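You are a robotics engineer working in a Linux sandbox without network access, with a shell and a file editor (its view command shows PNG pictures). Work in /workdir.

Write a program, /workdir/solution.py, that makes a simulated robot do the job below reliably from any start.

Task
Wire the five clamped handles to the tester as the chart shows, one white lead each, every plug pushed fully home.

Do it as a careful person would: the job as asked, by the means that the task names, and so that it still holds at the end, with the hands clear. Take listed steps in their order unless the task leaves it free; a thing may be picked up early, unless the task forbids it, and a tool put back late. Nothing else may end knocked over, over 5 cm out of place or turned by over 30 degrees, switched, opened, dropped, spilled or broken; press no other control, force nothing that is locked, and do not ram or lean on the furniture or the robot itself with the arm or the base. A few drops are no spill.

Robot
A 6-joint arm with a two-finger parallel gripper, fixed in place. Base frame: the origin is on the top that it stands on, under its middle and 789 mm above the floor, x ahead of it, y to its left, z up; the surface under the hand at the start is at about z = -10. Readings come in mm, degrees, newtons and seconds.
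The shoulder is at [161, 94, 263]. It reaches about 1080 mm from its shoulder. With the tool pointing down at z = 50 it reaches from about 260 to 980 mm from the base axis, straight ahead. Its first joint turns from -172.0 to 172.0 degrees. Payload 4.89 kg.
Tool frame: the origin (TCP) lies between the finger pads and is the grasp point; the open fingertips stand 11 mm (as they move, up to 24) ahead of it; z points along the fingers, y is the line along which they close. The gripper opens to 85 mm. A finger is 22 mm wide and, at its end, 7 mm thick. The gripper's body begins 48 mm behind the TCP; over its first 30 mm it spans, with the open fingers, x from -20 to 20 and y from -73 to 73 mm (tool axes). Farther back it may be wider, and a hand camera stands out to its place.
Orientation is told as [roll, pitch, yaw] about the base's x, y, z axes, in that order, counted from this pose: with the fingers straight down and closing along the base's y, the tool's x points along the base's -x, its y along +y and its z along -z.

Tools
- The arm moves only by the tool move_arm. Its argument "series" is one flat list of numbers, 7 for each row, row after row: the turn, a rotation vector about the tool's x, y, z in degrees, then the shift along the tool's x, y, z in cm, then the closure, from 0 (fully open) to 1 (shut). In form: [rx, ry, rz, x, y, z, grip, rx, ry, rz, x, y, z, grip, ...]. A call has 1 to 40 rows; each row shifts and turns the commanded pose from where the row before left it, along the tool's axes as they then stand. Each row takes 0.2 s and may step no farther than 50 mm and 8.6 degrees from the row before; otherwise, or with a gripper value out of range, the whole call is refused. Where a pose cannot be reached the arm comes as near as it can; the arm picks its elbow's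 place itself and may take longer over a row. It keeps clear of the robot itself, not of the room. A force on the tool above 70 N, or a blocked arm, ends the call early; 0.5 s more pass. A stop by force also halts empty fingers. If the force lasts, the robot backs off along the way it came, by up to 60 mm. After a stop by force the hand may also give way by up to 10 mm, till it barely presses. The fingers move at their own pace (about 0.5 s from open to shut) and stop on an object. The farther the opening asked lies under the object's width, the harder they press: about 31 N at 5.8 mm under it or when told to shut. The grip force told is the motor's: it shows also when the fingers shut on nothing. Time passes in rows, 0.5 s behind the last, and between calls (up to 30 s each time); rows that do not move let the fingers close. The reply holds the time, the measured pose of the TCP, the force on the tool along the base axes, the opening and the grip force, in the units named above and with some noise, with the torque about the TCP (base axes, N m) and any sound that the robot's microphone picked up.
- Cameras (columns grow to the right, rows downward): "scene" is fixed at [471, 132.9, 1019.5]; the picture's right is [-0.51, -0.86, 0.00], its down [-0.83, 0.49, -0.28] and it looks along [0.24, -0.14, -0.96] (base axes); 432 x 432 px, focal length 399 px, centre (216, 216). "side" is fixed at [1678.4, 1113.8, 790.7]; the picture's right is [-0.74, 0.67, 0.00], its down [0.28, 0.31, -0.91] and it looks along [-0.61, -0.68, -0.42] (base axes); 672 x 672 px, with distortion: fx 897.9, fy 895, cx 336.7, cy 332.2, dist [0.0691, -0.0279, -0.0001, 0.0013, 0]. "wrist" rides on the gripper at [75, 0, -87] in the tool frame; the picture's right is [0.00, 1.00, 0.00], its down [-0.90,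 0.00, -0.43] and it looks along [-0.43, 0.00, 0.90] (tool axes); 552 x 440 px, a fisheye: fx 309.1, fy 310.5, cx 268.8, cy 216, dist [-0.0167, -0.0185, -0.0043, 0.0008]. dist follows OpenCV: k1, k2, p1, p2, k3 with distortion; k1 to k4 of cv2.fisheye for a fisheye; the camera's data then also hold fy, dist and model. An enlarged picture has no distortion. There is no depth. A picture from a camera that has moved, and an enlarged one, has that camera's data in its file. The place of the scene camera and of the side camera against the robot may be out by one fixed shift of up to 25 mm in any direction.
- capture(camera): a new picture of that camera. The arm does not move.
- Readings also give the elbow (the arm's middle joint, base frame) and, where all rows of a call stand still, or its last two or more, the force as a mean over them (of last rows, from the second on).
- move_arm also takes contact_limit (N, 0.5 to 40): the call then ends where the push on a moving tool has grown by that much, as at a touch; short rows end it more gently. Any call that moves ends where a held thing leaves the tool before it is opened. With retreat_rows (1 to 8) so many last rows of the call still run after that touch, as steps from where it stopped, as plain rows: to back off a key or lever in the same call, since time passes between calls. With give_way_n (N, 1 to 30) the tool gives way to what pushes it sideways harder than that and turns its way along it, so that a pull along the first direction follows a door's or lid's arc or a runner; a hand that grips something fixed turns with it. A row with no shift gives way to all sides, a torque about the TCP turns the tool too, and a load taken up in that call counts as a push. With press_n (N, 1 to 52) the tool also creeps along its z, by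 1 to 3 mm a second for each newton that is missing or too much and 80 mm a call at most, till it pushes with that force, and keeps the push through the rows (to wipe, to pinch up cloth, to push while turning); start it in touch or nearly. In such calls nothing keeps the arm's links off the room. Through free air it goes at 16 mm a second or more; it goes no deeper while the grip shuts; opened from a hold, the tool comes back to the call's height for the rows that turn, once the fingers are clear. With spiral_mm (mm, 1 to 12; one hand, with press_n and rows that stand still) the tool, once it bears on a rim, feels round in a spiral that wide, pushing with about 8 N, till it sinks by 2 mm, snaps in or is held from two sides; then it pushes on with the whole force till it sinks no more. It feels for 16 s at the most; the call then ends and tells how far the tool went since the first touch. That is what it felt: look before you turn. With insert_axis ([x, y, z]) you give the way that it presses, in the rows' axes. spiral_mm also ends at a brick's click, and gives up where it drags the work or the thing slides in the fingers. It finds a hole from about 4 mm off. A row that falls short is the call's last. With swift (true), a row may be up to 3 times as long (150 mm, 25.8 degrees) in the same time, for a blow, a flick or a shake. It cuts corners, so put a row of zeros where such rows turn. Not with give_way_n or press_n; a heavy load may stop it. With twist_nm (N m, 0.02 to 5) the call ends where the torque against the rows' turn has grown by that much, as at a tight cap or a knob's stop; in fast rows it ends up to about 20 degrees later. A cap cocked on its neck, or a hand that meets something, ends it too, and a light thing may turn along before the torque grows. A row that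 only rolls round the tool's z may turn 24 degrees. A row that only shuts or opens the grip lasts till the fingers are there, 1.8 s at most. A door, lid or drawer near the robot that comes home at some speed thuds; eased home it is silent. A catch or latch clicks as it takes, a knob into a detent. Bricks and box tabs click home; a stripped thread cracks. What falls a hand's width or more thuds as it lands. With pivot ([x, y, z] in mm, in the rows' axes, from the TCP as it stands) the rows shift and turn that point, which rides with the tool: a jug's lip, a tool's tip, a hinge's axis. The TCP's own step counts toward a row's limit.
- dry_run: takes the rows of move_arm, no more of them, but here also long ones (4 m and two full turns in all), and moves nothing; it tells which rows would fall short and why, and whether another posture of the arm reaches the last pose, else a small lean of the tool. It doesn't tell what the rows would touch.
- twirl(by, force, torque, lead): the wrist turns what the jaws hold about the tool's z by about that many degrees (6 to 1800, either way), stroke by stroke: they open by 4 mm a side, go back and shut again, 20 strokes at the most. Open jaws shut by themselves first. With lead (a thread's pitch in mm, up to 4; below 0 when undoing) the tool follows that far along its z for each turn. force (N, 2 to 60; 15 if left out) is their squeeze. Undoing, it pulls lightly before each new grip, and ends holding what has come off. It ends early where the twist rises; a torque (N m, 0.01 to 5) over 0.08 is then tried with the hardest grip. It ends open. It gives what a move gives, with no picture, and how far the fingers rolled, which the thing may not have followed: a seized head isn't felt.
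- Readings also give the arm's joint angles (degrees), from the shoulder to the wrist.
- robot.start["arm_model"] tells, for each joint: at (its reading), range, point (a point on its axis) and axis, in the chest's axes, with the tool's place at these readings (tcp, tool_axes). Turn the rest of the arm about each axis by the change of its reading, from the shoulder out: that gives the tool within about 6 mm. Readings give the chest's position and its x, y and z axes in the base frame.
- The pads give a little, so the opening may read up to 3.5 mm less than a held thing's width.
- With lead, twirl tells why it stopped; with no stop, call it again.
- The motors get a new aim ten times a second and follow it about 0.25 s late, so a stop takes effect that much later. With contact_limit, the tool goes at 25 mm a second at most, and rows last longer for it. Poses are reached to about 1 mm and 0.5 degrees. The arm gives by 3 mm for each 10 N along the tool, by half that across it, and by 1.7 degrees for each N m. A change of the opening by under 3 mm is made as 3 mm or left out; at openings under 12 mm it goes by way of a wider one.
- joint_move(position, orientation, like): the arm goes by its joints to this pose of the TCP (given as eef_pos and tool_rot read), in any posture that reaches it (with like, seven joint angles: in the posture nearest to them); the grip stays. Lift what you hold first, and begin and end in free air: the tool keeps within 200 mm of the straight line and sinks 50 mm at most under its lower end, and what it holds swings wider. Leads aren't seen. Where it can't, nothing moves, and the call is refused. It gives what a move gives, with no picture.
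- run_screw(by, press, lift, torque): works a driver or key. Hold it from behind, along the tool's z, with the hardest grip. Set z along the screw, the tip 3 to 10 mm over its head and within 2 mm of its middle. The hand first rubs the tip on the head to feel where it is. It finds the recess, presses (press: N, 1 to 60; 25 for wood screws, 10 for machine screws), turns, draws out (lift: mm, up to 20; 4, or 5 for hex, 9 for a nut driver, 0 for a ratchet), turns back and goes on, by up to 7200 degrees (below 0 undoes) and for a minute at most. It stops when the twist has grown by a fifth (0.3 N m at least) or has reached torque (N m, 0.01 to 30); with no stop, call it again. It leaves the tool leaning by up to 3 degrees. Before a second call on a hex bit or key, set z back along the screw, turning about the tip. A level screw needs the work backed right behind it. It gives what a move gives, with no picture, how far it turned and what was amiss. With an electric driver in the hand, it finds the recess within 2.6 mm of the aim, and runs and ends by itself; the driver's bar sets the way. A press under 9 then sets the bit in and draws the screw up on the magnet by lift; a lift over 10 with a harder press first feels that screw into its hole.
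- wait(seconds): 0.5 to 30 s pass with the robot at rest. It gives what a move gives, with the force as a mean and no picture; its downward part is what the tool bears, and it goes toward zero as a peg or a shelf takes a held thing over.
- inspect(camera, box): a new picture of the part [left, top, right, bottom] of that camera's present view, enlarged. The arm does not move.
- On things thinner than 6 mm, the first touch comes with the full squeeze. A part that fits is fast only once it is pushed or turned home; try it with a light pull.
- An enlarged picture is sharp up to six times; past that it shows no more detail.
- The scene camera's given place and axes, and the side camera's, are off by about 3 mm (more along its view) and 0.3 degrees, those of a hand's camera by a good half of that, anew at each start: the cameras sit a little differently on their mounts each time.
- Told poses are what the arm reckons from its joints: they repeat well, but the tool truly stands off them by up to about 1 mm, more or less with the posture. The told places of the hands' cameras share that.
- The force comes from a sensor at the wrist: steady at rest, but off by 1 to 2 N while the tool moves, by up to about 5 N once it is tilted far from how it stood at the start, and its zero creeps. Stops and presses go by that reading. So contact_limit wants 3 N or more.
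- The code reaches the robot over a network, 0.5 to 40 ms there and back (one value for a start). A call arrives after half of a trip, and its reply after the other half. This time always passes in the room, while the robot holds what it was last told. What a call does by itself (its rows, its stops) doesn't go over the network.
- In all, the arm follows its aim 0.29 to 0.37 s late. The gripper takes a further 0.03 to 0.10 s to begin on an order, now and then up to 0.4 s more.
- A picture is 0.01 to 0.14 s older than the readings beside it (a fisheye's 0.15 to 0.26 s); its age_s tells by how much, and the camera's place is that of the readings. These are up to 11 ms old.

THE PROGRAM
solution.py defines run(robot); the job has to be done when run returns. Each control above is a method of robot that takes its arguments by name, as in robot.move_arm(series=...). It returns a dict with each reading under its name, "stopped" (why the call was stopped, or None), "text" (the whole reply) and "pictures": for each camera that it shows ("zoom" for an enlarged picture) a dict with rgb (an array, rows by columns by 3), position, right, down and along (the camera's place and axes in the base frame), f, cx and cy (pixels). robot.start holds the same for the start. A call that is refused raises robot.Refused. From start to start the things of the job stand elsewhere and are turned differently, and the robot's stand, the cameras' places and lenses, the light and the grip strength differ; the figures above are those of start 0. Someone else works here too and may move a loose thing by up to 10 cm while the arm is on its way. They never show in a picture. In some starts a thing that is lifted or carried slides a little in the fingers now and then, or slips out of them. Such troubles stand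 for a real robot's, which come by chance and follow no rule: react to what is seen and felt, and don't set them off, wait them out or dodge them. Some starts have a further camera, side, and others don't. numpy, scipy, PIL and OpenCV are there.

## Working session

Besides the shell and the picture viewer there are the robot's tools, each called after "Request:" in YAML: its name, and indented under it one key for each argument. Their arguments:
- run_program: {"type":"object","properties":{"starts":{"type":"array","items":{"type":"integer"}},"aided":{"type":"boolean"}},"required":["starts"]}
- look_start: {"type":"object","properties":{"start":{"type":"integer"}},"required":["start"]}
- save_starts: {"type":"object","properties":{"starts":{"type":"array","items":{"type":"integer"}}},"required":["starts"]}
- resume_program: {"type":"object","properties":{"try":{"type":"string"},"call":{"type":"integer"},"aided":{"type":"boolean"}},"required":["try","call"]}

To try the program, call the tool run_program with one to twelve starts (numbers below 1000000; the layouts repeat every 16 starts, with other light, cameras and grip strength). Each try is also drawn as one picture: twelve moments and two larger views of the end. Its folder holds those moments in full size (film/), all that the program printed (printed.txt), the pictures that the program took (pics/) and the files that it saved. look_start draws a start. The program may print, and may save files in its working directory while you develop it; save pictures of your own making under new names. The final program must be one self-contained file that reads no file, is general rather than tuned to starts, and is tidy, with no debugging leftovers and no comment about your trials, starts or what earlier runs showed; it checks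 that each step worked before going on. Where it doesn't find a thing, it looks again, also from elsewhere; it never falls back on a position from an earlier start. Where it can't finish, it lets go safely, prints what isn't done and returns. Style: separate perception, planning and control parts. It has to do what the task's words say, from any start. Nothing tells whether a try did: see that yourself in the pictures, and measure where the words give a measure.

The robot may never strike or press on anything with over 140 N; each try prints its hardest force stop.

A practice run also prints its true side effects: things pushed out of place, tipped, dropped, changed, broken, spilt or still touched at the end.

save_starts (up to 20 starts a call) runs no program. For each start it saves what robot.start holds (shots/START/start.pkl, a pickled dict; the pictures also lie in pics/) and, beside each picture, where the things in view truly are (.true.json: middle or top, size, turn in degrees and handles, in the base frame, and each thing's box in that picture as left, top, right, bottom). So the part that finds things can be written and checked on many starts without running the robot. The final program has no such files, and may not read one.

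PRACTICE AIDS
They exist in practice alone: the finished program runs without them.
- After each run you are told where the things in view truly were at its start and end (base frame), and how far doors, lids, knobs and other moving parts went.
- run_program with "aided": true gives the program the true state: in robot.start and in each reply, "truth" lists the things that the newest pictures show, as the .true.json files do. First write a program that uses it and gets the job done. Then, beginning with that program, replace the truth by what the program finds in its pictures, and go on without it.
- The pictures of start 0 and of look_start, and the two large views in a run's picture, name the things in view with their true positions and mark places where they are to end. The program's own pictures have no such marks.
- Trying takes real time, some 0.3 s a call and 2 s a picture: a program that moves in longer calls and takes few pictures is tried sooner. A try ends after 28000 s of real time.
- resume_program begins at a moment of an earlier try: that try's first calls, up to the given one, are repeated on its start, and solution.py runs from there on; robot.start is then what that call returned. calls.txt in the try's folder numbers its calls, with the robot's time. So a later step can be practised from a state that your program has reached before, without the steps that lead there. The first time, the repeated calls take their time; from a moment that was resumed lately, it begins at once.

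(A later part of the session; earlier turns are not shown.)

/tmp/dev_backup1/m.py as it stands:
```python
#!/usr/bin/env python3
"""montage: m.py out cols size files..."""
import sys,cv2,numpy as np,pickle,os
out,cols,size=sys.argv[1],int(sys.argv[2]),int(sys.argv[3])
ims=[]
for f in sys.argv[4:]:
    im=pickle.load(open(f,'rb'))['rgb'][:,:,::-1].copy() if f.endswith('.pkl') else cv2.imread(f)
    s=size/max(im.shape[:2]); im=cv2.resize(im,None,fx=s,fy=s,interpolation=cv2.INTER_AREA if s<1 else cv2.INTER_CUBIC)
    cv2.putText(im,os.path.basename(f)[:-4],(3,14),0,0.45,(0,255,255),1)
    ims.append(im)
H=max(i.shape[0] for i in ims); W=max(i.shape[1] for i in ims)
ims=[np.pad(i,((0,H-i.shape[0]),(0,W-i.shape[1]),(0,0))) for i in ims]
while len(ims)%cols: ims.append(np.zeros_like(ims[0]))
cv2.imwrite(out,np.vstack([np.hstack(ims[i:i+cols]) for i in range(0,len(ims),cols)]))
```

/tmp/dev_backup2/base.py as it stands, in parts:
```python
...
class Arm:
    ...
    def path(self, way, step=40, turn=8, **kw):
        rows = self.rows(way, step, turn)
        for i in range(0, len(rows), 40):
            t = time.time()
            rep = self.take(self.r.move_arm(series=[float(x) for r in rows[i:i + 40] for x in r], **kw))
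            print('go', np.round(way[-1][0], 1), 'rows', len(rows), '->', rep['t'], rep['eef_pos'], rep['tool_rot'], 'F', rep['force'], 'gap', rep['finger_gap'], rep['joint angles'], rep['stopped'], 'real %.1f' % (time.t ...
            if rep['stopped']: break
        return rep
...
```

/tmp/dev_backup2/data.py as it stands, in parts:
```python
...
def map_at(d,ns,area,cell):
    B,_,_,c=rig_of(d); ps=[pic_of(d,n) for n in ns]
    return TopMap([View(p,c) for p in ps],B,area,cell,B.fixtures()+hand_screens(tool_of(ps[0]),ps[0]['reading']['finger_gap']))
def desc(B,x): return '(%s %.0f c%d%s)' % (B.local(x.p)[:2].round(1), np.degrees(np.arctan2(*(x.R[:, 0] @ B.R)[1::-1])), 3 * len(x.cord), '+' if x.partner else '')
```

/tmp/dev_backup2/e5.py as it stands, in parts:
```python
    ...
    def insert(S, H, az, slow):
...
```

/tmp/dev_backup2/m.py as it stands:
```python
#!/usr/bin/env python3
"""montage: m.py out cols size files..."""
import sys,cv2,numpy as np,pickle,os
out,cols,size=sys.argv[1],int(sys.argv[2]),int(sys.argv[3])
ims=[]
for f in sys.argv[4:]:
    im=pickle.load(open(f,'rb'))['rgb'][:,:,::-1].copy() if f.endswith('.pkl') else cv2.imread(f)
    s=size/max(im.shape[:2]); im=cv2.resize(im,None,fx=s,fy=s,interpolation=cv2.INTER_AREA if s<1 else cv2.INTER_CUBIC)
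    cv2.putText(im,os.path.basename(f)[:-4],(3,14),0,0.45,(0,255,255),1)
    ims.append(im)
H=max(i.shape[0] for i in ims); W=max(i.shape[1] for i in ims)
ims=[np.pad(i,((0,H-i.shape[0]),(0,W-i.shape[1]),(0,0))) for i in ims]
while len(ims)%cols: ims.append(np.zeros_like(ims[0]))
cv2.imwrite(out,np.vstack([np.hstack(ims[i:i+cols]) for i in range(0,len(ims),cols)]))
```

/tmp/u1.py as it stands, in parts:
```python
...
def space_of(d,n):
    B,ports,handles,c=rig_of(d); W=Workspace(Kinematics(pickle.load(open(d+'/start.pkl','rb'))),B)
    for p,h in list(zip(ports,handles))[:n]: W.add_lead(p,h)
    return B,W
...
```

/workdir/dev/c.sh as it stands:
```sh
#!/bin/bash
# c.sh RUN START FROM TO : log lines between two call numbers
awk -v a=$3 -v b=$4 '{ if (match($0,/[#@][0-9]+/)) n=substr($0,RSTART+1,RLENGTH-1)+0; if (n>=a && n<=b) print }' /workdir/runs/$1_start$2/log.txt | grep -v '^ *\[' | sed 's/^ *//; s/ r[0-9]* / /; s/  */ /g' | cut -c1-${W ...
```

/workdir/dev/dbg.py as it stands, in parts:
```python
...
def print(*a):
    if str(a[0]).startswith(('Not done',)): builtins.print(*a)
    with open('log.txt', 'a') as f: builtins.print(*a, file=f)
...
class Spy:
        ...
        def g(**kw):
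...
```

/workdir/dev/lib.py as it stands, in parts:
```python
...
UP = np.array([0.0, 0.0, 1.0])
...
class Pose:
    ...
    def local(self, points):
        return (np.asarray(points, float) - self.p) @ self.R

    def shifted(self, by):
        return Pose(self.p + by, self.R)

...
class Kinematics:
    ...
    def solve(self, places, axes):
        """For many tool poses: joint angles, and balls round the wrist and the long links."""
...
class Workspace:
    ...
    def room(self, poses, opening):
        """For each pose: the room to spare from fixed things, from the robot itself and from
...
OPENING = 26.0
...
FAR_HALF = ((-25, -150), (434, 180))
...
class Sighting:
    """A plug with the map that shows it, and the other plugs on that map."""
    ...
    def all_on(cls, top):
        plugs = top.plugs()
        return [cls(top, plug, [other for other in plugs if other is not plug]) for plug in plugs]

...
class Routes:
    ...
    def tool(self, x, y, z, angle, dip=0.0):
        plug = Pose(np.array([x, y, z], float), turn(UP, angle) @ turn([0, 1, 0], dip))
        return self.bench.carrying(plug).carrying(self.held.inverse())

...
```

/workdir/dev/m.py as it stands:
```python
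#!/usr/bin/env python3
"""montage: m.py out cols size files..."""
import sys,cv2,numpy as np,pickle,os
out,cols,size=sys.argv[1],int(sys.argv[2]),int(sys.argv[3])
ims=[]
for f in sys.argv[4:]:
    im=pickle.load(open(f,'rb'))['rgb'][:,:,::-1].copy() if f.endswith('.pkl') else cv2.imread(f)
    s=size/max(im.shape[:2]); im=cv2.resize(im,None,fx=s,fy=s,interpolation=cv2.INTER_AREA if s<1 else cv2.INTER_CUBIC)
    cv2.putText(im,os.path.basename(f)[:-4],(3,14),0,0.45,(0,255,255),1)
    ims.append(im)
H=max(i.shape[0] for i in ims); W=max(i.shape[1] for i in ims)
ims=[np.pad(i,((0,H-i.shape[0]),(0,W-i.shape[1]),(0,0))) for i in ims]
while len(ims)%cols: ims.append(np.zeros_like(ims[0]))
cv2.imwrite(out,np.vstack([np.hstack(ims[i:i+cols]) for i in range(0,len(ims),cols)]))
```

Request:
run_program:
  starts: [48,49,50,51,52,53,54,55]
  aided: true

```text
start 48: the program ran to its end; ended at 864 s after 441 calls; force stops 0; side effects: none; picture: runs/027_start48/film.png
truly, at the start (base frame, mm): white lead middle [1054.0, 20.0, -7.0]; white plug middle [1013.0, 133.0, -3.0], turned -155.0 degrees; white plug middle [1017.0, 99.0, -3.0], turned -171.0 degrees; white lead middle [1015.0, -43.0, -7.0]; white plug middle [1001.0, 71.0, -3.0], turned -168.0 degrees; white plug middle [921.0, 8.0, -3.0], turned -112.0 degrees; white lead middle [918.0, 2.0, -5.0]; white plug middle [908.0, 120.0, -3.0], turned -153.0 degrees; white plug middle [836.0, 71.0, -3.0], turned -168.0 degrees; white lead middle [442.0, -88.0, -7.0]; white plug middle [471.0, 6.0, -3.0], turned -151.0 degrees; white plug middle [409.0, 10.0, -3.0], turned -174.0 degrees; white lead middle [338.0, 11.0, -6.0]; white plug middle [452.0, 51.0, -3.0], turned 120.0 degrees;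 white plug middle [393.0, 83.0, -3.0], turned 135.0 degrees
truly, at the end (base frame, mm): white lead middle [594.0, -100.0, 159.0]; white plug middle [546.0, -26.0, 53.0], turned 173.0 degrees; white plug middle [672.0, -120.0, 184.0], turned 94.0 degrees; white lead middle [536.0, -74.0, 131.0]; white plug middle [552.0, -128.0, 184.0], turned -67.0 degrees; white plug middle [606.0, -22.0, 52.0], turned 174.0 degrees; white lead middle [706.0, -57.0, 173.0]; white plug middle [666.0, -19.0, 53.0], turned 173.0 degrees; white plug middle [792.0, -113.0, 184.0], turned -176.0 degrees; white lead middle [660.0, -65.0, 141.0]; white plug middle [612.0, -124.0, 184.0], turned -87.0 degrees; white plug middle [725.0, -14.0, 53.0], turned 174.0 degrees; white lead middle [722.0, -56.0, 128.0]; white plug middle [732.0, -117.0, 183.0], turned 4.0 degrees; white plug middle [785.0, -11.0, 53.0], turned 173.0 degrees

start 49: the program ran to its end; ended at 1038 s after 497 calls; force stops 0; side effects: none; picture: runs/027_start49/film.png
truly, at the start (base frame, mm): white lead middle [681.0, -787.0, -3.0]; white plug middle [773.0, -755.0, 0.0], turned 137.0 degrees; white plug middle [762.0, -701.0, 0.0], turned 138.0 degrees; white lead middle [632.0, -687.0, -2.0]; white plug middle [741.0, -642.0, 0.0], turned 103.0 degrees; white plug middle [693.0, -612.0, 0.0], turned 122.0 degrees; white lead middle [569.0, -684.0, -1.0]; white plug middle [632.0, -631.0, 1.0], turned 119.0 degrees; white plug middle [657.0, -608.0, 0.0], turned 119.0 degrees; white lead middle [237.0, -373.0, -3.0]; white plug middle [324.0, -307.0, 0.0], turned 122.0 degrees; white plug middle [287.0, -302.0, 0.0], turned 149.0 degrees; white lead middle [107.0, -370.0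, -4.0]; white plug middle [182.0, -323.0, 0.0], turned 147.0 degrees; white plug middle [174.0, -266.0, 0.0], turned 122.0 degrees; finished handle number eleven power button middle [-117.0, -359.0, 33.0], slid to -0.0 (shut 0.0, open 1.0)
truly, at the end (base frame, mm): white lead middle [317.0, -465.0, 186.0]; white plug middle [349.0, -573.0, 187.0], turned -47.0 degrees; white plug middle [342.0, -415.0, 56.0], turned 123.0 degrees; white lead middle [314.0, -448.0, 129.0]; white plug middle [267.0, -485.0, 187.0], turned 153.0 degrees; white plug middle [383.0, -459.0, 56.0], turned 123.0 degrees; white lead middle [395.0, -556.0, 183.0]; white plug middle [431.0, -660.0, 187.0], turned -46.0 degrees; white plug middle [424.0, -503.0, 56.0], turned 124.0 degrees; white lead middle [376.0, -501.0, 130.0]; white plug middle [308.0, -529.0, 187.0], turned -47.0 degrees; white plug middle [465.0, -547.0, 56.0], turned 123.0 degrees; white lead middle [448.0, -582.0, 124.0]; white plug middle [390.0, -617.0, 187.0], turned -137.0 degrees; white plug middle [506.0, -591.0, 56.0], turned -57.0 degrees
truly, parts that move: finished handle number eleven power button slides from 0 (shut) to 1 (open) mm: -0 at the start, -0 to -0 on the way, -0 at the end; finished handle number eleven plus button slides from 0 (shut) to 1 (open) mm: -0 at the start, -0 to -0 on the way, -0 at the end; finished handle number eleven minus button slides from 0 (shut) to 1 (open) mm: -0 at the start, -0 to -0 on the way, -0 at the end

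start 50: the program ran to its end; ended at 1028 s after 545 calls; force stops 0; side effects: none; picture: runs/027_start50/film.png
truly, at the start (base frame, mm): white lead middle [1008.0, -96.0, 5.0]; white plug middle [1015.0, -10.0, 4.0], turned -150.0 degrees; white plug middle [1039.0, 11.0, 3.0], turned 161.0 degrees; white lead middle [978.0, -71.0, -1.0]; white plug middle [968.0, 56.0, 3.0], turned 162.0 degrees; white plug middle [977.0, -9.0, 3.0], turned 144.0 degrees; white lead middle [891.0, -40.0, 0.0]; white plug middle [893.0, 70.0, 3.0], turned -179.0 degrees; white plug middle [857.0, 46.0, 3.0], turned 151.0 degrees; white lead middle [438.0, -66.0, 16.0]; white plug middle [485.0, 20.0, 3.0], turned -176.0 degrees; white plug middle [365.0, -16.0, 3.0], turned -152.0 degrees; white lead middle [410.0, 49.0, -1.0]; white plug middle [406.0, 144.0, 3.0], turned -162.0 degrees; white plug middle [347.0, 152.0, 3.0], turned -144.0 degrees
truly, at the end (base frame, mm): white lead middle [591.0, -28.0, 167.0]; white plug middle [554.0, 9.0, 59.0], turned -13.0 degrees; white plug middle [668.0, -99.0, 189.0], turned -3.0 degrees; white lead middle [580.0, -4.0, 146.0]; white plug middle [614.0, 6.0, 58.0], turned -103.0 degrees; white plug middle [549.0, -92.0, 189.0], turned -163.0 degrees; white lead middle [726.0, -39.0, 165.0]; white plug middle [788.0, -106.0, 189.0], turned 87.0 degrees; white plug middle [674.0, 3.0, 58.0], turned 167.0 degrees; white lead middle [700.0, -33.0, 161.0]; white plug middle [608.0, -95.0, 190.0], turned 87.0 degrees; white plug middle [734.0, -1.0, 58.0], turned 168.0 degrees; white lead middle [751.0, -27.0, 139.0]; white plug middle [794.0, -4.0, 58.0], turned -13.0 degrees; white plug middle [728.0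, -102.0, 190.0], turned 88.0 degrees

start 51: the program ran to its end; ended at 1520 s after 693 calls; force stops 0; side effects: none; picture: runs/027_start51/film.png
truly, at the start (base frame, mm): white lead middle [696.0, -779.0, -1.0]; white plug middle [784.0, -722.0, 2.0], turned 111.0 degrees; white plug middle [759.0, -697.0, 2.0], turned 145.0 degrees; white lead middle [647.0, -723.0, -1.0]; white plug middle [698.0, -638.0, 2.0], turned 157.0 degrees; white plug middle [692.0, -620.0, 2.0], turned 148.0 degrees; white lead middle [651.0, -567.0, 2.0]; white plug middle [741.0, -512.0, 5.0], turned 83.0 degrees; white plug middle [691.0, -513.0, 2.0], turned 67.0 degrees; white lead middle [265.0, -415.0, 2.0]; white plug middle [338.0, -323.0, 2.0], turned 177.0 degrees; white plug middle [268.0, -315.0, 2.0], turned 171.0 degrees; white lead middle [270.0, -274.0, -1.0]; white plug middle [308.0, -185.0, 2.0], turned 178.0 degrees; white plug middle [298.0, -163.0, 2.0], turned 163.0 degrees
truly, at the end (base frame, mm): white lead middle [375.0, -454.0, 158.0]; white plug middle [400.0, -548.0, 190.0], turned 138.0 degrees; white plug middle [378.0, -393.0, 58.0], turned 128.0 degrees; white lead middle [352.0, -437.0, 123.0]; white plug middle [311.0, -468.0, 190.0], turned 159.0 degrees; white plug middle [423.0, -433.0, 58.0], turned -53.0 degrees; white lead middle [517.0, -549.0, 138.0]; white plug middle [468.0, -473.0, 58.0], turned 129.0 degrees; white plug middle [489.0, -629.0, 189.0], turned 138.0 degrees; white lead middle [420.0, -504.0, 137.0]; white plug middle [355.0, -508.0, 189.0], turned 162.0 degrees; white plug middle [512.0, -513.0, 59.0], turned 129.0 degrees; white lead middle [490.0, -559.0, 126.0]; white plug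 middle [557.0, -553.0, 58.0], turned -52.0 degrees; white plug middle [445.0, -588.0, 190.0], turned -42.0 degrees

start 52: the program ran to its end; ended at 840 s after 436 calls; force stops 0; side effects: none; picture: runs/027_start52/film.png
truly, at the start (base frame, mm): white lead middle [1044.0, -82.0, 3.0]; white plug middle [1075.0, 23.0, 6.0], turned 172.0 degrees; white plug middle [1036.0, 24.0, 6.0], turned 174.0 degrees; white lead middle [1002.0, -67.0, 3.0]; white plug middle [994.0, 40.0, 6.0], turned -170.0 degrees; white plug middle [956.0, 30.0, 6.0], turned -164.0 degrees; white lead middle [853.0, -46.0, 2.0]; white plug middle [868.0, 40.0, 6.0], turned 150.0 degrees; white plug middle [867.0, 62.0, 6.0], turned 134.0 degrees; white lead middle [416.0, -65.0, 2.0]; white plug middle [457.0, -6.0, 6.0], turned -134.0 degrees; white plug middle [407.0, 59.0, 6.0], turned -173.0 degrees; white lead middle [351.0, -205.0, 2.0]; white plug middle [430.0, -145.0, 6.0], turned 106.0 degrees; white plug middle [331.0, -85.0, 6.0], turned -180.0 degrees
truly, at the end (base frame, mm): white lead middle [588.0, -86.0, 170.0]; white plug middle [671.0, -150.0, 193.0], turned -88.0 degrees; white plug middle [548.0, -52.0, 62.0], turned 172.0 degrees; white lead middle [529.0, -89.0, 156.0]; white plug middle [552.0, -154.0, 193.0], turned 21.0 degrees; white plug middle [608.0, -50.0, 62.0], turned 172.0 degrees; white lead middle [764.0, -93.0, 133.0]; white plug middle [668.0, -48.0, 62.0], turned -98.0 degrees; white plug middle [791.0, -146.0, 193.0], turned -178.0 degrees; white lead middle [682.0, -111.0, 143.0]; white plug middle [611.0, -152.0, 193.0], turned -179.0 degrees; white plug middle [728.0, -46.0, 62.0], turned 172.0 degrees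; white lead middle [760.0, -123.0, 129.0]; white plug middle [732.0, -148.0, 193.0], turned 92.0 degrees; white plug middle [788.0, -44.0, 62.0], turned 172.0 degrees

start 53: the program ran to its end; ended at 888 s after 457 calls; force stops 0; side effects: none; picture: runs/027_start53/film.png
truly, at the start (base frame, mm): white lead middle [1059.0, -141.0, -7.0]; white plug middle [1076.0, -37.0, -3.0], turned 164.0 degrees; white plug middle [1045.0, -36.0, -3.0], turned -173.0 degrees; white lead middle [970.0, -195.0, -7.0]; white plug middle [1012.0, -133.0, -3.0], turned 169.0 degrees; white plug middle [980.0, -80.0, -3.0], turned -165.0 degrees; white lead middle [865.0, -12.0, -6.0]; white plug middle [815.0, 70.0, -3.0], turned -159.0 degrees; white plug middle [778.0, 48.0, -2.0], turned -168.0 degrees; white lead middle [428.0, -133.0, -6.0]; white plug middle [447.0, -42.0, -3.0], turned -169.0 degrees; white plug middle [489.0, -54.0, -3.0], turned 149.0 degrees; white lead middle [320.0, -159.0, -7.0]; white plug middle [376.0, -85.0, -3.0], turned 144.0 degrees; white plug middle [318.0, -36.0, -3.0], turned 150.0 degrees
truly, at the end (base frame, mm): white lead middle [594.0, -137.0, 147.0]; white plug middle [665.0, -189.0, 184.0], turned 177.0 degrees; white plug middle [553.0, -80.0, 53.0], turned 166.0 degrees; white lead middle [538.0, -130.0, 117.0]; white plug middle [545.0, -182.0, 184.0], turned -73.0 degrees; white plug middle [612.0, -84.0, 53.0], turned 166.0 degrees; white lead middle [754.0, -181.0, 134.0]; white plug middle [792.0, -97.0, 53.0], turned 166.0 degrees; white plug middle [725.0, -194.0, 184.0], turned -4.0 degrees; white lead middle [749.0, -155.0, 128.0]; white plug middle [785.0, -197.0, 184.0],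 turned -3.0 degrees; white plug middle [672.0, -88.0, 53.0], turned -14.0 degrees; white lead middle [665.0, -143.0, 122.0]; white plug middle [605.0, -186.0, 184.0], turned 178.0 degrees; white plug middle [732.0, -92.0, 53.0], turned 167.0 degrees

start 54: the program ran to its end; ended at 1033 s after 484 calls; force stops 0; side effects: none; picture: runs/027_start54/film.png
truly, at the start (base frame, mm): white lead middle [676.0, -760.0, -7.0]; white plug middle [773.0, -735.0, -3.0], turned 139.0 degrees; white plug middle [735.0, -649.0, -3.0], turned 120.0 degrees; white lead middle [567.0, -796.0, -7.0]; white plug middle [609.0, -744.0, -3.0], turned 165.0 degrees; white plug middle [618.0, -710.0, -3.0], turned 145.0 degrees; white lead middle [584.0, -588.0, -6.0]; white plug middle [682.0, -548.0, -3.0], turned 100.0 degrees; white plug middle [656.0, -520.0, -3.0], turned 94.0 degrees; white lead middle [188.0, -388.0, -7.0]; white plug middle [280.0, -371.0, -3.0], turned 142.0 degrees; white plug middle [276.0, -302.0, -3.0], turned 117.0 degrees; white lead middle [145.0, -205.0, -7.0]; white plug middle [224.0, -266.0, -3.0], turned 106.0 degrees; white plug middle [267.0, -159.0, -3.0], turned 89.0 degrees
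truly, at the end (base frame, mm): white lead middle [337.0, -472.0, 148.0]; white plug middle [353.0, -560.0, 184.0], turned 135.0 degrees; white plug middle [343.0, -403.0, 53.0], turned 123.0 degrees; white lead middle [292.0, -430.0, 123.0]; white plug middle [270.0, -473.0, 184.0], turned -26.0 degrees; white plug middle [385.0, -446.0, 53.0], turned 124.0 degrees; white lead middle [412.0, -562.0, 152.0]; white plug middle [436.0, -647.0, 184.0], turned 135.0 degrees; white plug middle [426.0, -490.0, 53.0], turned 123.0 degrees; white lead middle [377.0, -530.0, 110.0]; white plug middle [311.0, -517.0, 183.0], turned 133.0 degrees; white plug middle [468.0, -533.0, 53.0], turned 124.0 degrees; white lead middle [429.0, -550.0, 138.0]; white plug middle [394.0, -603.0, 184.0], turned -45.0 degrees; white plug middle [509.0, -576.0, 53.0], turned 123.0 degrees
truly, parts that move: finished handle number eleven power button slides from 0 (shut) to 1 (open) mm: -0 at the start, -0 to -0 on the way, -0 at the end; finished handle number eleven plus button slides from 0 (shut) to 1 (open) mm: -0 at the start, -0 to -0 on the way, -0 at the end; finished handle number eleven minus button slides from 0 (shut) to 1 (open) mm: -0 at the start, -0 to -0 on the way, -0 at the end

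start 55: the program ran to its end; ended at 718 s after 427 calls; force stops 0; side effects: none; picture: runs/027_start55/film.png
truly, at the start (base frame, mm): white lead middle [1059.0, -10.0, -6.0]; white plug middle [1061.0, 90.0, -3.0], turned -151.0 degrees; white plug middle [1042.0, 81.0, -4.0], turned -164.0 degrees; white lead middle [970.0, 78.0, -7.0]; white plug middle [1031.0, 176.0, -4.0], turned 169.0 degrees; white plug middle [981.0, 178.0, -4.0], turned 156.0 degrees; white lead middle [941.0, 104.0, -4.0]; white plug middle [888.0, 200.0, -4.0], turned -127.0 degrees; white plug middle [835.0, 147.0, -4.0], turned -127.0 degrees; white lead middle [373.0, -9.0, -7.0]; white plug middle [450.0, 68.0, -4.0], turned 145.0 degrees; white plug middle [417.0, 90.0, -4.0], turned 145.0 degrees; white lead middle [443.0, 89.0, -1.0]; white plug middle [401.0, 191.0, -4.0], turned 162.0 degrees; white plug middle [382.0, 139.0, -4.0], turned -108.0 degrees
truly, at the end (base frame, mm): white lead middle [1059.0, -10.0, -6.0]; white plug middle [1061.0, 90.0, -3.0], turned -151.0 degrees; white plug middle [1042.0, 81.0, -4.0], turned -164.0 degrees; white lead middle [533.0, 26.0, 141.0]; white plug middle [550.0, -47.0, 183.0], turned 22.0 degrees; white plug middle [606.0, 56.0, 52.0], turned 172.0 degrees; white lead middle [710.0, 18.0, 165.0]; white plug middle [790.0, -39.0, 183.0], turned -88.0 degrees; white plug middle [666.0, 59.0, 52.0], turned 173.0 degrees; white lead middle [730.0, 31.0, 154.0]; white plug middle [730.0, -41.0, 183.0], turned 93.0 degrees; white plug middle [786.0, 63.0, 52.0], turned 172.0 degrees; white lead middle [636.0, 17.0, 127.0]; white plug middle [726.0, 61.0, 52.0], turned 82.0 degrees; white plug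 middle [610.0, -45.0, 183.0], turned -178.0 degrees
Not done: ports [5] are not wired, because a lead could not be wired in spite of several attempts.
```

```bash
cd /workdir; grep -H "SETBACK\|leant\|pop\|thud" runs/027_*/log.txt | sed 's/runs.027_start//; s/.log.txt: */ /; s/  */ /g' | cut -c1-190 | head -60; grep -h gap_over runs/027_*/log.txt | awk '{printf "%s ", $3}'
```

```text
50 !!SETBACK close_on @420 the fingers did not close on the lead alone
50 !!SETBACK pick @430 there is no room to grasp the lead
50 !!SETBACK close_on @446 the fingers did not close on the lead alone
50 !!SETBACK pick @456 there is no room to grasp the lead
51 !!SETBACK find_socket @170 the pin did not find the socket
51 !!SETBACK find_socket @208 the pin did not find the socket
51 !!SETBACK find_socket @459 the pin did not find the socket
51 !!SETBACK lay_out @497 the lead's tail would not lie in the lane
55 !!SETBACK pick @19 a plug does not lie where it was expected
55 !!SETBACK pick @31 a plug does not lie where it was expected
55 !!SETBACK pick_loose_lead @341 no loose lead within reach was found
55 !!SETBACK pick_loose_lead @348 no loose lead within reach was found
55 !!SETBACK pick_loose_lead @355 no loose lead within reach was found
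55 !!SETBACK pick_loose_lead @362 no loose lead within reach was found
55 !!SETBACK pick_loose_lead @369 no loose lead within reach was found
55 !!SETBACK pick_loose_lead @376 no loose lead within reach was found
55 !!SETBACK pick_loose_lead @383 no loose lead within reach was found
55 !!SETBACK pick_loose_lead @390 no loose lead within reach was found
55 !!SETBACK pick_loose_lead @397 no loose lead within reach was found
55 !!SETBACK pick_loose_lead @404 no loose lead within reach was found
55 !!SETBACK pick_loose_lead @411 no loose lead within reach was found
55 !!SETBACK pick_loose_lead @418 no loose lead within reach was found
55 !!SETBACK wire @422 a lead could not be wired in spite of several attempts
0.26 0.59 0.35 0.21 0.33 0.07 0.29 0.24 0.13 0.21 0.24 0.17 0.15 0.23 0.65 0.29 0.87 0.64 0.61 0.32 0.20 0.59 0.60 0.20 0.47 0.84 0.25 0.79 0.59 1.10 0.19 0.23 0.39 0.12 0.22 0.26 0.36 0.39 0.29 
```

```bash
cd /workdir && dev/c.sh 027 55 12 34 | grep -v '^#'; dev/c.sh 027 55 335 350 | grep -v '^#'; ls runs/027_start55/s0[12]*.pkl runs/027_start55/s3[34]*.pkl | xargs -n1 basename | tr '\n' ' '
```

```text
<look_over @14 (P(229,134 h141 c351+) P(173,82 h142 c351+) P(320,108 h63 c351+) P(398,16 h117 c399) P(370,104 h77 c351+) P(378,8 h105 c219)) 
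<look_over @17 (P(-260,142 h70 c249+) P(-248,40 h54 c162) P(-280,91 h159 c207+) P(-216,16 h53 c132) P(-464,172 h180 c3)) 
<next_lead @17 P(-464,172 h180 c3) cpu1.1
!!SETBACK pick @19 a plug does not lie where it was expected
Trying again: a plug does not lie where it was expected.
><let_go @23 None 
>pick_loose_lead @23
<look_over @26 (P(229,134 h141 c351+) P(174,82 h141 c351+) P(320,107 h63 c351+) P(398,16 h118 c48+) P(378,7 h105 c39+) P(370,104 h76 c351+) P(392,-64 h-110 c48+)) 
<look_over @29 (P(-259,142 h70 c249+) P(-248,40 h54 c162) P(-280,91 h159 c207+) P(-216,16 h53 c132) P(-464,172 h179 c3)) 
<next_lead @29 P(-464,172 h179 c3) cpu1.2
!!SETBACK pick @31 a plug does not lie where it was expected
Trying again: a plug does not lie where it was expected.
><plug_in @336 (Pose([556.8 -66. 199.7] 138.8) Pose([-0.4 -0. 25.4] 48.6)) 
><connect_handle @338 None 
><wire @338 None 
Port 4 is wired.
>wire @338
>pick_loose_lead @338
<look_over @341 (P(398,16 h118 c399) P(378,7 h105 c219)) 
<next_lead @341 None 
!!SETBACK pick_loose_lead @341 no loose lead within reach was found
Trying again: no loose lead within reach was found.
><let_go @345 None 
>pick_loose_lead @345
<look_over @348 (P(398,16 h118 c399) P(378,7 h105 c219)) 
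<next_lead @348 None 
!!SETBACK pick_loose_lead @348 no loose lead within reach was found
Trying again: no loose lead within reach was found.
s011_wrist_read_chart.pkl s013_wrist_look_over.pkl s014_wrist_look_over.pkl s016_wrist_look_over.pkl s017_wrist_look_over.pkl s019_wrist_pick.pkl s020_side_overview.pkl s021_scene_overview.pkl s025_wrist_look_over.pkl s026_wrist_look_over.pkl s028_wrist_look_over.pkl s029_wrist_look_over.pkl s337_side_overview.pkl s338_scene_overview.pkl s340_wrist_look_over.pkl s341_wrist_look_over.pkl s342_side_overview.pkl s343_scene_overview.pkl s347_wrist_look_over.pkl s348_wrist_look_over.pkl s349_side_overview.pkl 
```

```bash
cd /workdir && python3 dev/m.py v/a.png 3 520 runs/027_start55/s016_*.pkl runs/027_start55/s019_*.pkl runs/027_start55/s020_*.pkl runs/027_start55/s341_*.pkl runs/027_start55/s342_*.pkl runs/027_start55/s343_*.pkl; cat > /tmp/u2.py <<'EOF'
import sys; sys.path.insert(0,'/tmp')
from u1 import *
d='/workdir/runs/027_start55'
for n in (0,1,2,3,4):
  B,W=space_of(d,n); M=map_at(d,[340,341],FAR_HALF,1.0)
  for s in Sighting.all_on(M):
    out=[]
    for kind in (slanted_grasps, body_grasps, thin_grasps):
        G=kind(s)
        if not G: out.append('none'); continue
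        f=W.room([g.tool for g in G],OPENING)[0]; a=W.room([g.tool.shifted(30*UP) for g in G],OPENING)[0]; i=np.minimum(f,a).argmax()
        out.append('%d: %.1f %.1f at %s z%s J%s'%(len(G),f[i],a[i],B.local(G[i].tool.p),G[i].tool.R[:,2]@B.R*100,W.kinematics.solve(G[i].tool.p[None],G[i].tool.R[None])[0][0]))
    print(n,desc(B,s.plug),*out[1:],sep=' | ')
print(B.local([0,0,0]))
EOF
python3 /tmp/u2.py
```

```text
0 | ([398.  16.] 118 c399) | none | 216: -39.9 -25.9 at [ 376. -147.   26.] z[ 50.   1. -87.] J[-14.  79.  36. 144.  81. 165.]
0 | ([378.   7.] 105 c219) | none | 144: -6.1 11.1 at [ 357. -104.   26.] z[ 33.  38. -87.] J[-17.  81.  27. 121.  62. 115.]
1 | ([398.  16.] 118 c399) | none | 216: -39.9 -25.9 at [ 376. -147.   26.] z[ 50.   1. -87.] J[-14.  79.  36. 144.  81. 165.]
1 | ([378.   7.] 105 c219) | none | 144: -6.1 11.1 at [ 357. -104.   26.] z[ 33.  38. -87.] J[-17.  81.  27. 121.  62. 115.]
2 | ([398.  16.] 118 c399) | none | 216: -39.9 -25.9 at [ 376. -147.   26.] z[ 50.   1. -87.] J[-14.  79.  36. 144.  81. 165.]
2 | ([378.   7.] 105 c219) | none | 144: -6.1 11.1 at [ 357. -104.   26.] z[ 33.  38. -87.] J[-17.  81.  27. 121.  62. 115.]
3 | ([398.  16.] 118 c399) | none | 216: -39.9 -25.9 at [ 376. -147.   26.] z[ 50.   1. -87.] J[-14.  79.  36. 144.  81. 165.]
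3 | ([378.   7.] 105 c219) | none | 144: -6.1 8.6 at [ 357. -104.   26.] z[ 33.  38. -87.] J[-17.  81.  27. 121.  62. 115.]
4 | ([398.  16.] 118 c399) | none | 216: -39.9 -25.9 at [ 376. -147.   26.] z[ 50.   1. -87.] J[-14.  79.  36. 144.  81. 165.]
4 | ([378.   7.] 105 c219) | none | 144: -6.1 8.6 at [ 357. -104.   26.] z[ 33.  38. -87.] J[-17.  81.  27. 121.  62. 115.]
[-667.  -34.    9.]
```

View /workdir/v/a.png

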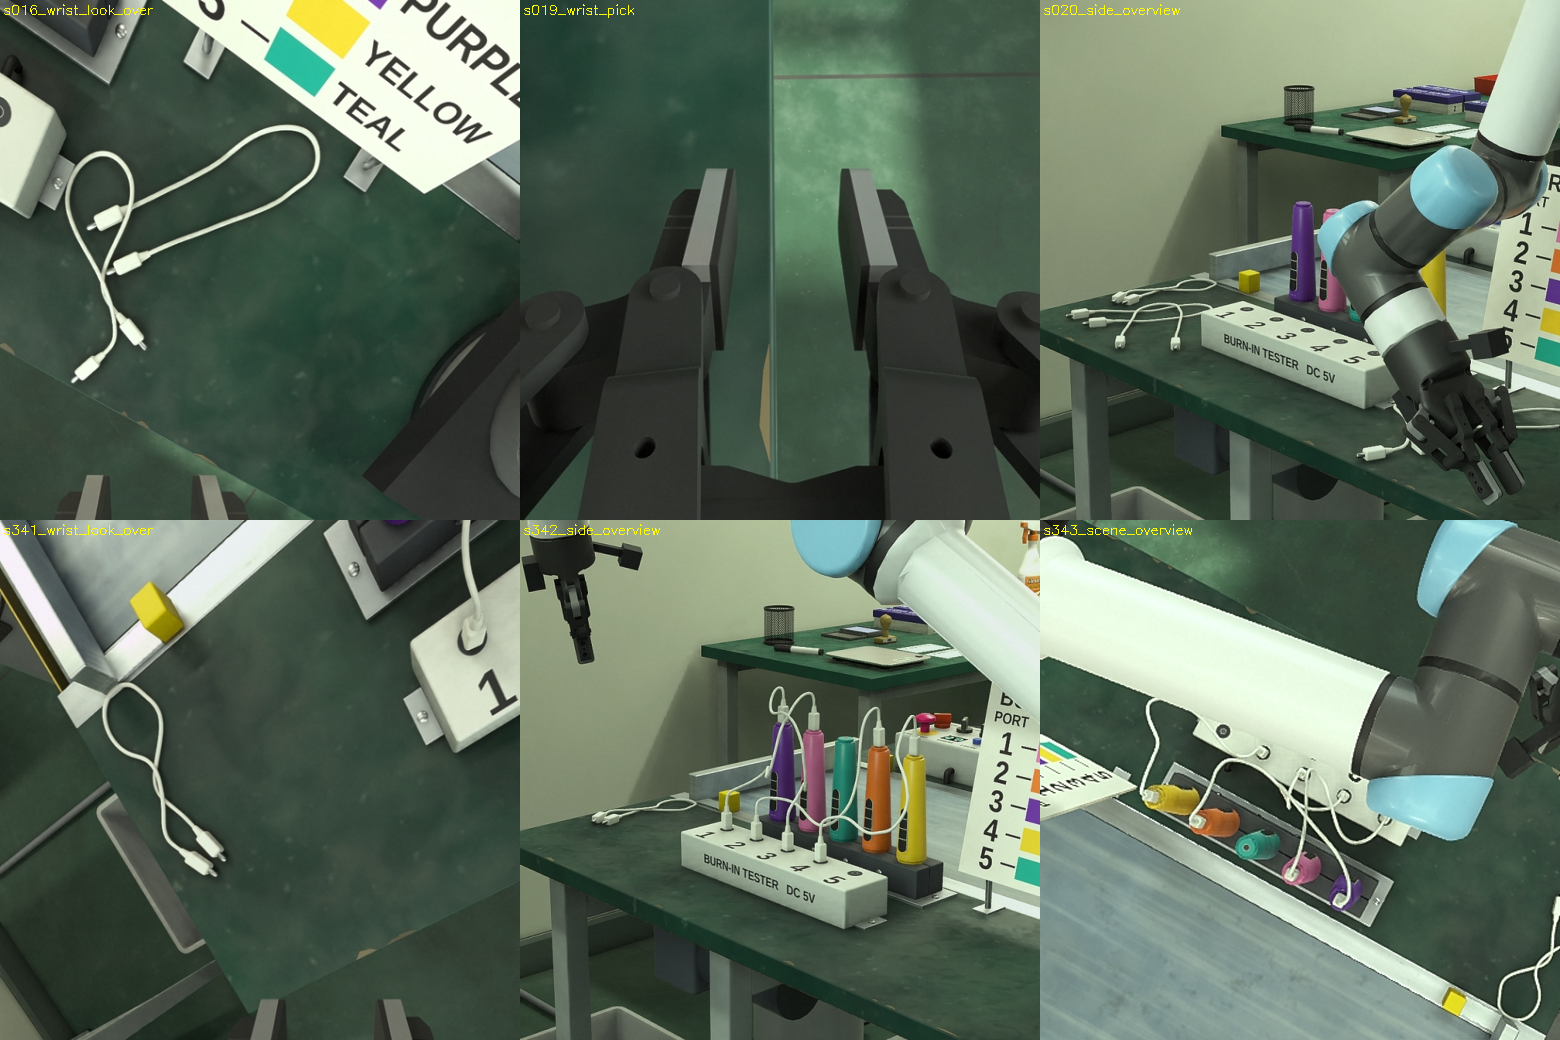

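```bash
cd /workdir && dev/c.sh 027 50 405 480 | grep -v '^#\|^>\|^Try'; dev/c.sh 027 50 416 420 | grep '^#';  python3 dev/m.py v/a.png 4 390 $(ls runs/027_start50/s4[1-7]*.pkl | grep -v 'scene\|lay_out' | head -16)
```

```text
Port 4 is wired.
<look_over @411 (P(344,3 h126 c147) P(364,25 h75 c165)) 
<next_lead @411 P(344,3 h126 c147) 
<nose_up @414 0.00 TRUE [-1.3 -0.9 1.1] tilt 85 
!!SETBACK close_on @420 the fingers did not close on the lead alone
<look_over @427 (P(343,2 h125 c147) P(364,25 h74 c165)) 
<next_lead @427 P(364,25 h74 c165) 
<nose_up @430 -5.28 TRUE [-0.7 -0.8 0.1] tilt 90 
!!SETBACK pick @430 there is no room to grasp the lead
<look_over @437 (P(364,27 h74 c168) P(343,5 h125 c150)) 
<next_lead @437 P(343,5 h125 c150) 
<nose_up @440 0.00 TRUE [-0.2 -1. 1.1] tilt 85 
!!SETBACK close_on @446 the fingers did not close on the lead alone
<look_over @453 (P(365,27 h74 c168) P(343,5 h125 c150)) 
<next_lead @453 P(365,27 h74 c168) 
<nose_up @456 -9.22 TRUE [-0.8 -1.2 0.1] tilt 90 
!!SETBACK pick @456 there is no room to grasp the lead
#416 t797.9 n1 [323.7 35.9 42.7] F [-0.1 2.2 -1.3] g 17.6 J6 55.2
#417 t801.0 n14 4.0 [324.4 36.2 27. ] F [-0.4 1.7 0.3] g 17.6 J6 55.2 stopped in row 13: touch
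#418 t801.8 n1 [323.7 35.4 27.8] F [-0.2 2.5 -0.9] g 17.6 J6 55.2
#419 t802.9 n1 [322.8 35.9 27.9] F [ 0.3 1.9 -0.9] g 0.0 J6 55.2
#420 t803.9 n1 [322.8 35.9 27.9] F [ 0.4 2.2 -0.8] g 18.0 J6 55.2
```

View /workdir/v/a.png

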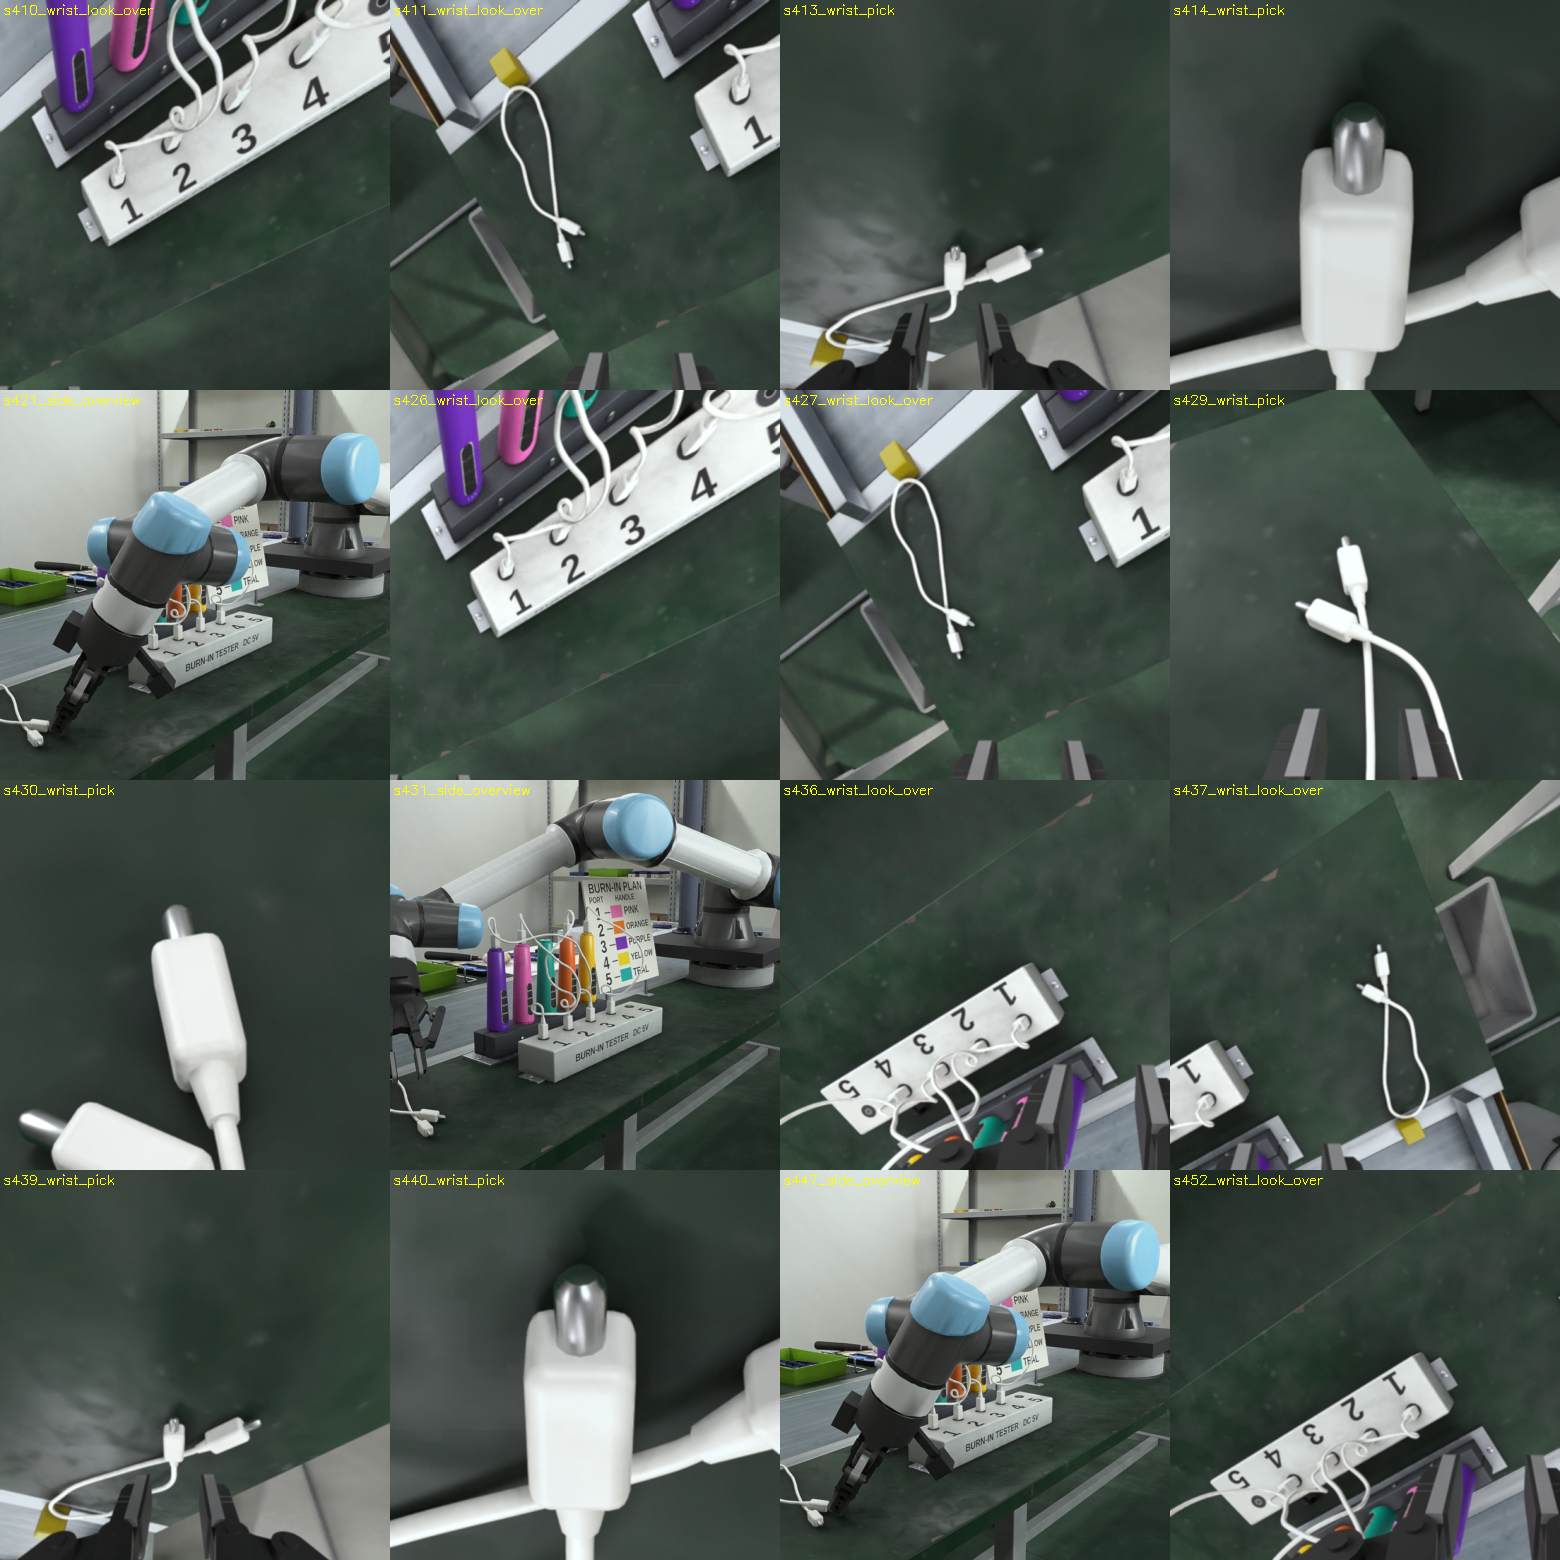

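```bash
cd /workdir; for r in "150 170" "190 208" "440 459"; do W=190 dev/c.sh 027 51 $r | grep 'nose_up\|close_on\|advance\|went\|touch\|lay_out @' | sed 's/the tool went since the first touch//; s/stopped in row//; s/ J6 [-0-9.]*//' | cut -c1-130; echo; done; dev/c.sh 027 51 460 500 | grep -v '^#\|^>' ; python3 dev/m.py v/a.png 6 260 runs/027_start51/s1[59]*_plug_in.pkl runs/027_start51/s44*_plug_in.pkl runs/027_start51/s171* runs/027_start51/s4[89]*.pkl
```

```text
#150 t280.2 n15 4.0 [-89.8 118. 26.2] F [-0.5 0.2 0.9] g 26.2  12: touch
<close_on @152 SLANT(-101,125 h146 z[-0.4 0.3 -0.9] w12 o26 c0 cost0.5) Pose([ 1.7 -0. 23.1] 49.9) 
<plug_advance @155 (0.20 0.58) TRUE [ 0.2 -0.4 1.1] tilt 3 
#157 t311.7 n9 4.0 [ -59.8 -119.2 218.7] F [-0.2 -0.3 2.1] g 11.9  6: touch
#158 t328.9 n2 [ -58.2 -116.7 217.2] F [-3.5 -1.8 8.5] g 11.9 : [2.9, 0.9, -1.5]
#162 t334.1 n9 4.0 [ -60.3 -113.7 219.3] F [-0.6 -0. 1.6] g 11.9  6: touch
#163 t346.7 n2 [ -61.3 -118.4 217.4] F [-1.2 -0.1 4. ] g 11.9 : [-3.9, -2.9, -1.7]  2: it sank and bears again, or is held from tw
#168 t353.3 n9 4.0 [ -60.7 -124. 219.4] F [-0.8 -0.6 2.1] g 11.9  7: touch
#169 t370.3 n2 [ -59.4 -117.2 217.7] F [ 0.3 -0. 3.8] g 11.9 : [5.5, 4.4, -1.6]  2: it sank and bears again, or is held from two s

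<plug_advance @190 (-0.20 0.41) TRUE [-0. 0.1 3.3] tilt 1 
#194 t430.1 n9 4.0 [ -59.4 -122.3 218.2] F [-0.1 0.4 2.6] g 16.4  6: touch
#195 t447.3 n2 [ -59.5 -120.4 216. ] F [ 1. -0.2 7.6] g 16.4 : [1.3, 1.4, -2.1]
#200 t453.8 n9 4.0 [ -60.3 -116.5 218.6] F [-0.5 -0.3 2.3] g 16.1  6: touch
#201 t467.2 n2 [ -58.3 -120. 216.7] F [ 0.9 -0.1 4. ] g 16.1 : [-0.8, -3.6, -1.8]  2: it sank and bears again, or is held from two
#206 t473.8 n9 4.0 [ -60.1 -127.5 218.6] F [-0.3 0. 1.7] g 16.1  7: touch
#207 t484.7 n2 [ -58.3 -132.9 213.5] F [ 0.1 -1.2 2.1] g 16.1 : [-2.1, -5.5, -5.0]  2: it sank and bears again, or is held from tw

<lay_out @442 x-270 side 1 tail [-212.8 83.6] 
<plug_advance @444 (0.10 0.66) TRUE [ 0.3 -0.2 0.8] tilt 1 
#446 t968.9 n9 4.0 [-56.7 19.8 86.8] F [ 1.3 1.2 -0.4] g 11.9  7: touch
#447 t984.8 n2 [-57. 17.4 87. ] F [0.2 0.3 0.7] g 11.9 : [-1.9, -1.1, 0.3]  2: it sank and bears again, or is held from two sides
#452 t991.2 n9 4.0 [-57.5 14.6 87.5] F [ 1.1 1. -1. ] g 11.9  6: touch
#453 t1003.5 n2 [-56.1 21.4 86.2] F [1. 0.9 0.3] g 11.9 : [5.3, 4.0, -1.4]  2: it sank and bears again, or is held from two sides
#457 t1008.8 n9 4.0 [-55.9 24.2 87.6] F [ 1.2 0.9 -0.9] g 11.9  6: touch
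#458 t1024.5 n2 [-58.1 18.4 86.5] F [0.4 1.7 0.1] g 11.9 : [-5.4, -2.9, -0.9]  2: it sank and bears again, or is held from two sid

<look_over @469 (P(368,28 h97 c348+) P(403,26 h63 c348+) P(-6,102 h80 c33)) 
<look_over @472 (P(-212,78 h-167 c327) P(-3,99 h81 c15)) 
<next_lead @472 P(-6,102 h80 c33) 
<nose_up @475 -0.47 TRUE [ 1.3 -0.5 0.2] tilt 90 
<close_on @480 move(-2,98 h86 z[ 0. 0. -1.] w12 o26 c0 cost0.0) Pose([ 0.3 0. 18.8] 89.6) 
!!SETBACK lay_out @497 the lead's tail would not lie in the lane
Trying again: the lead's tail would not lie in the lane.
```

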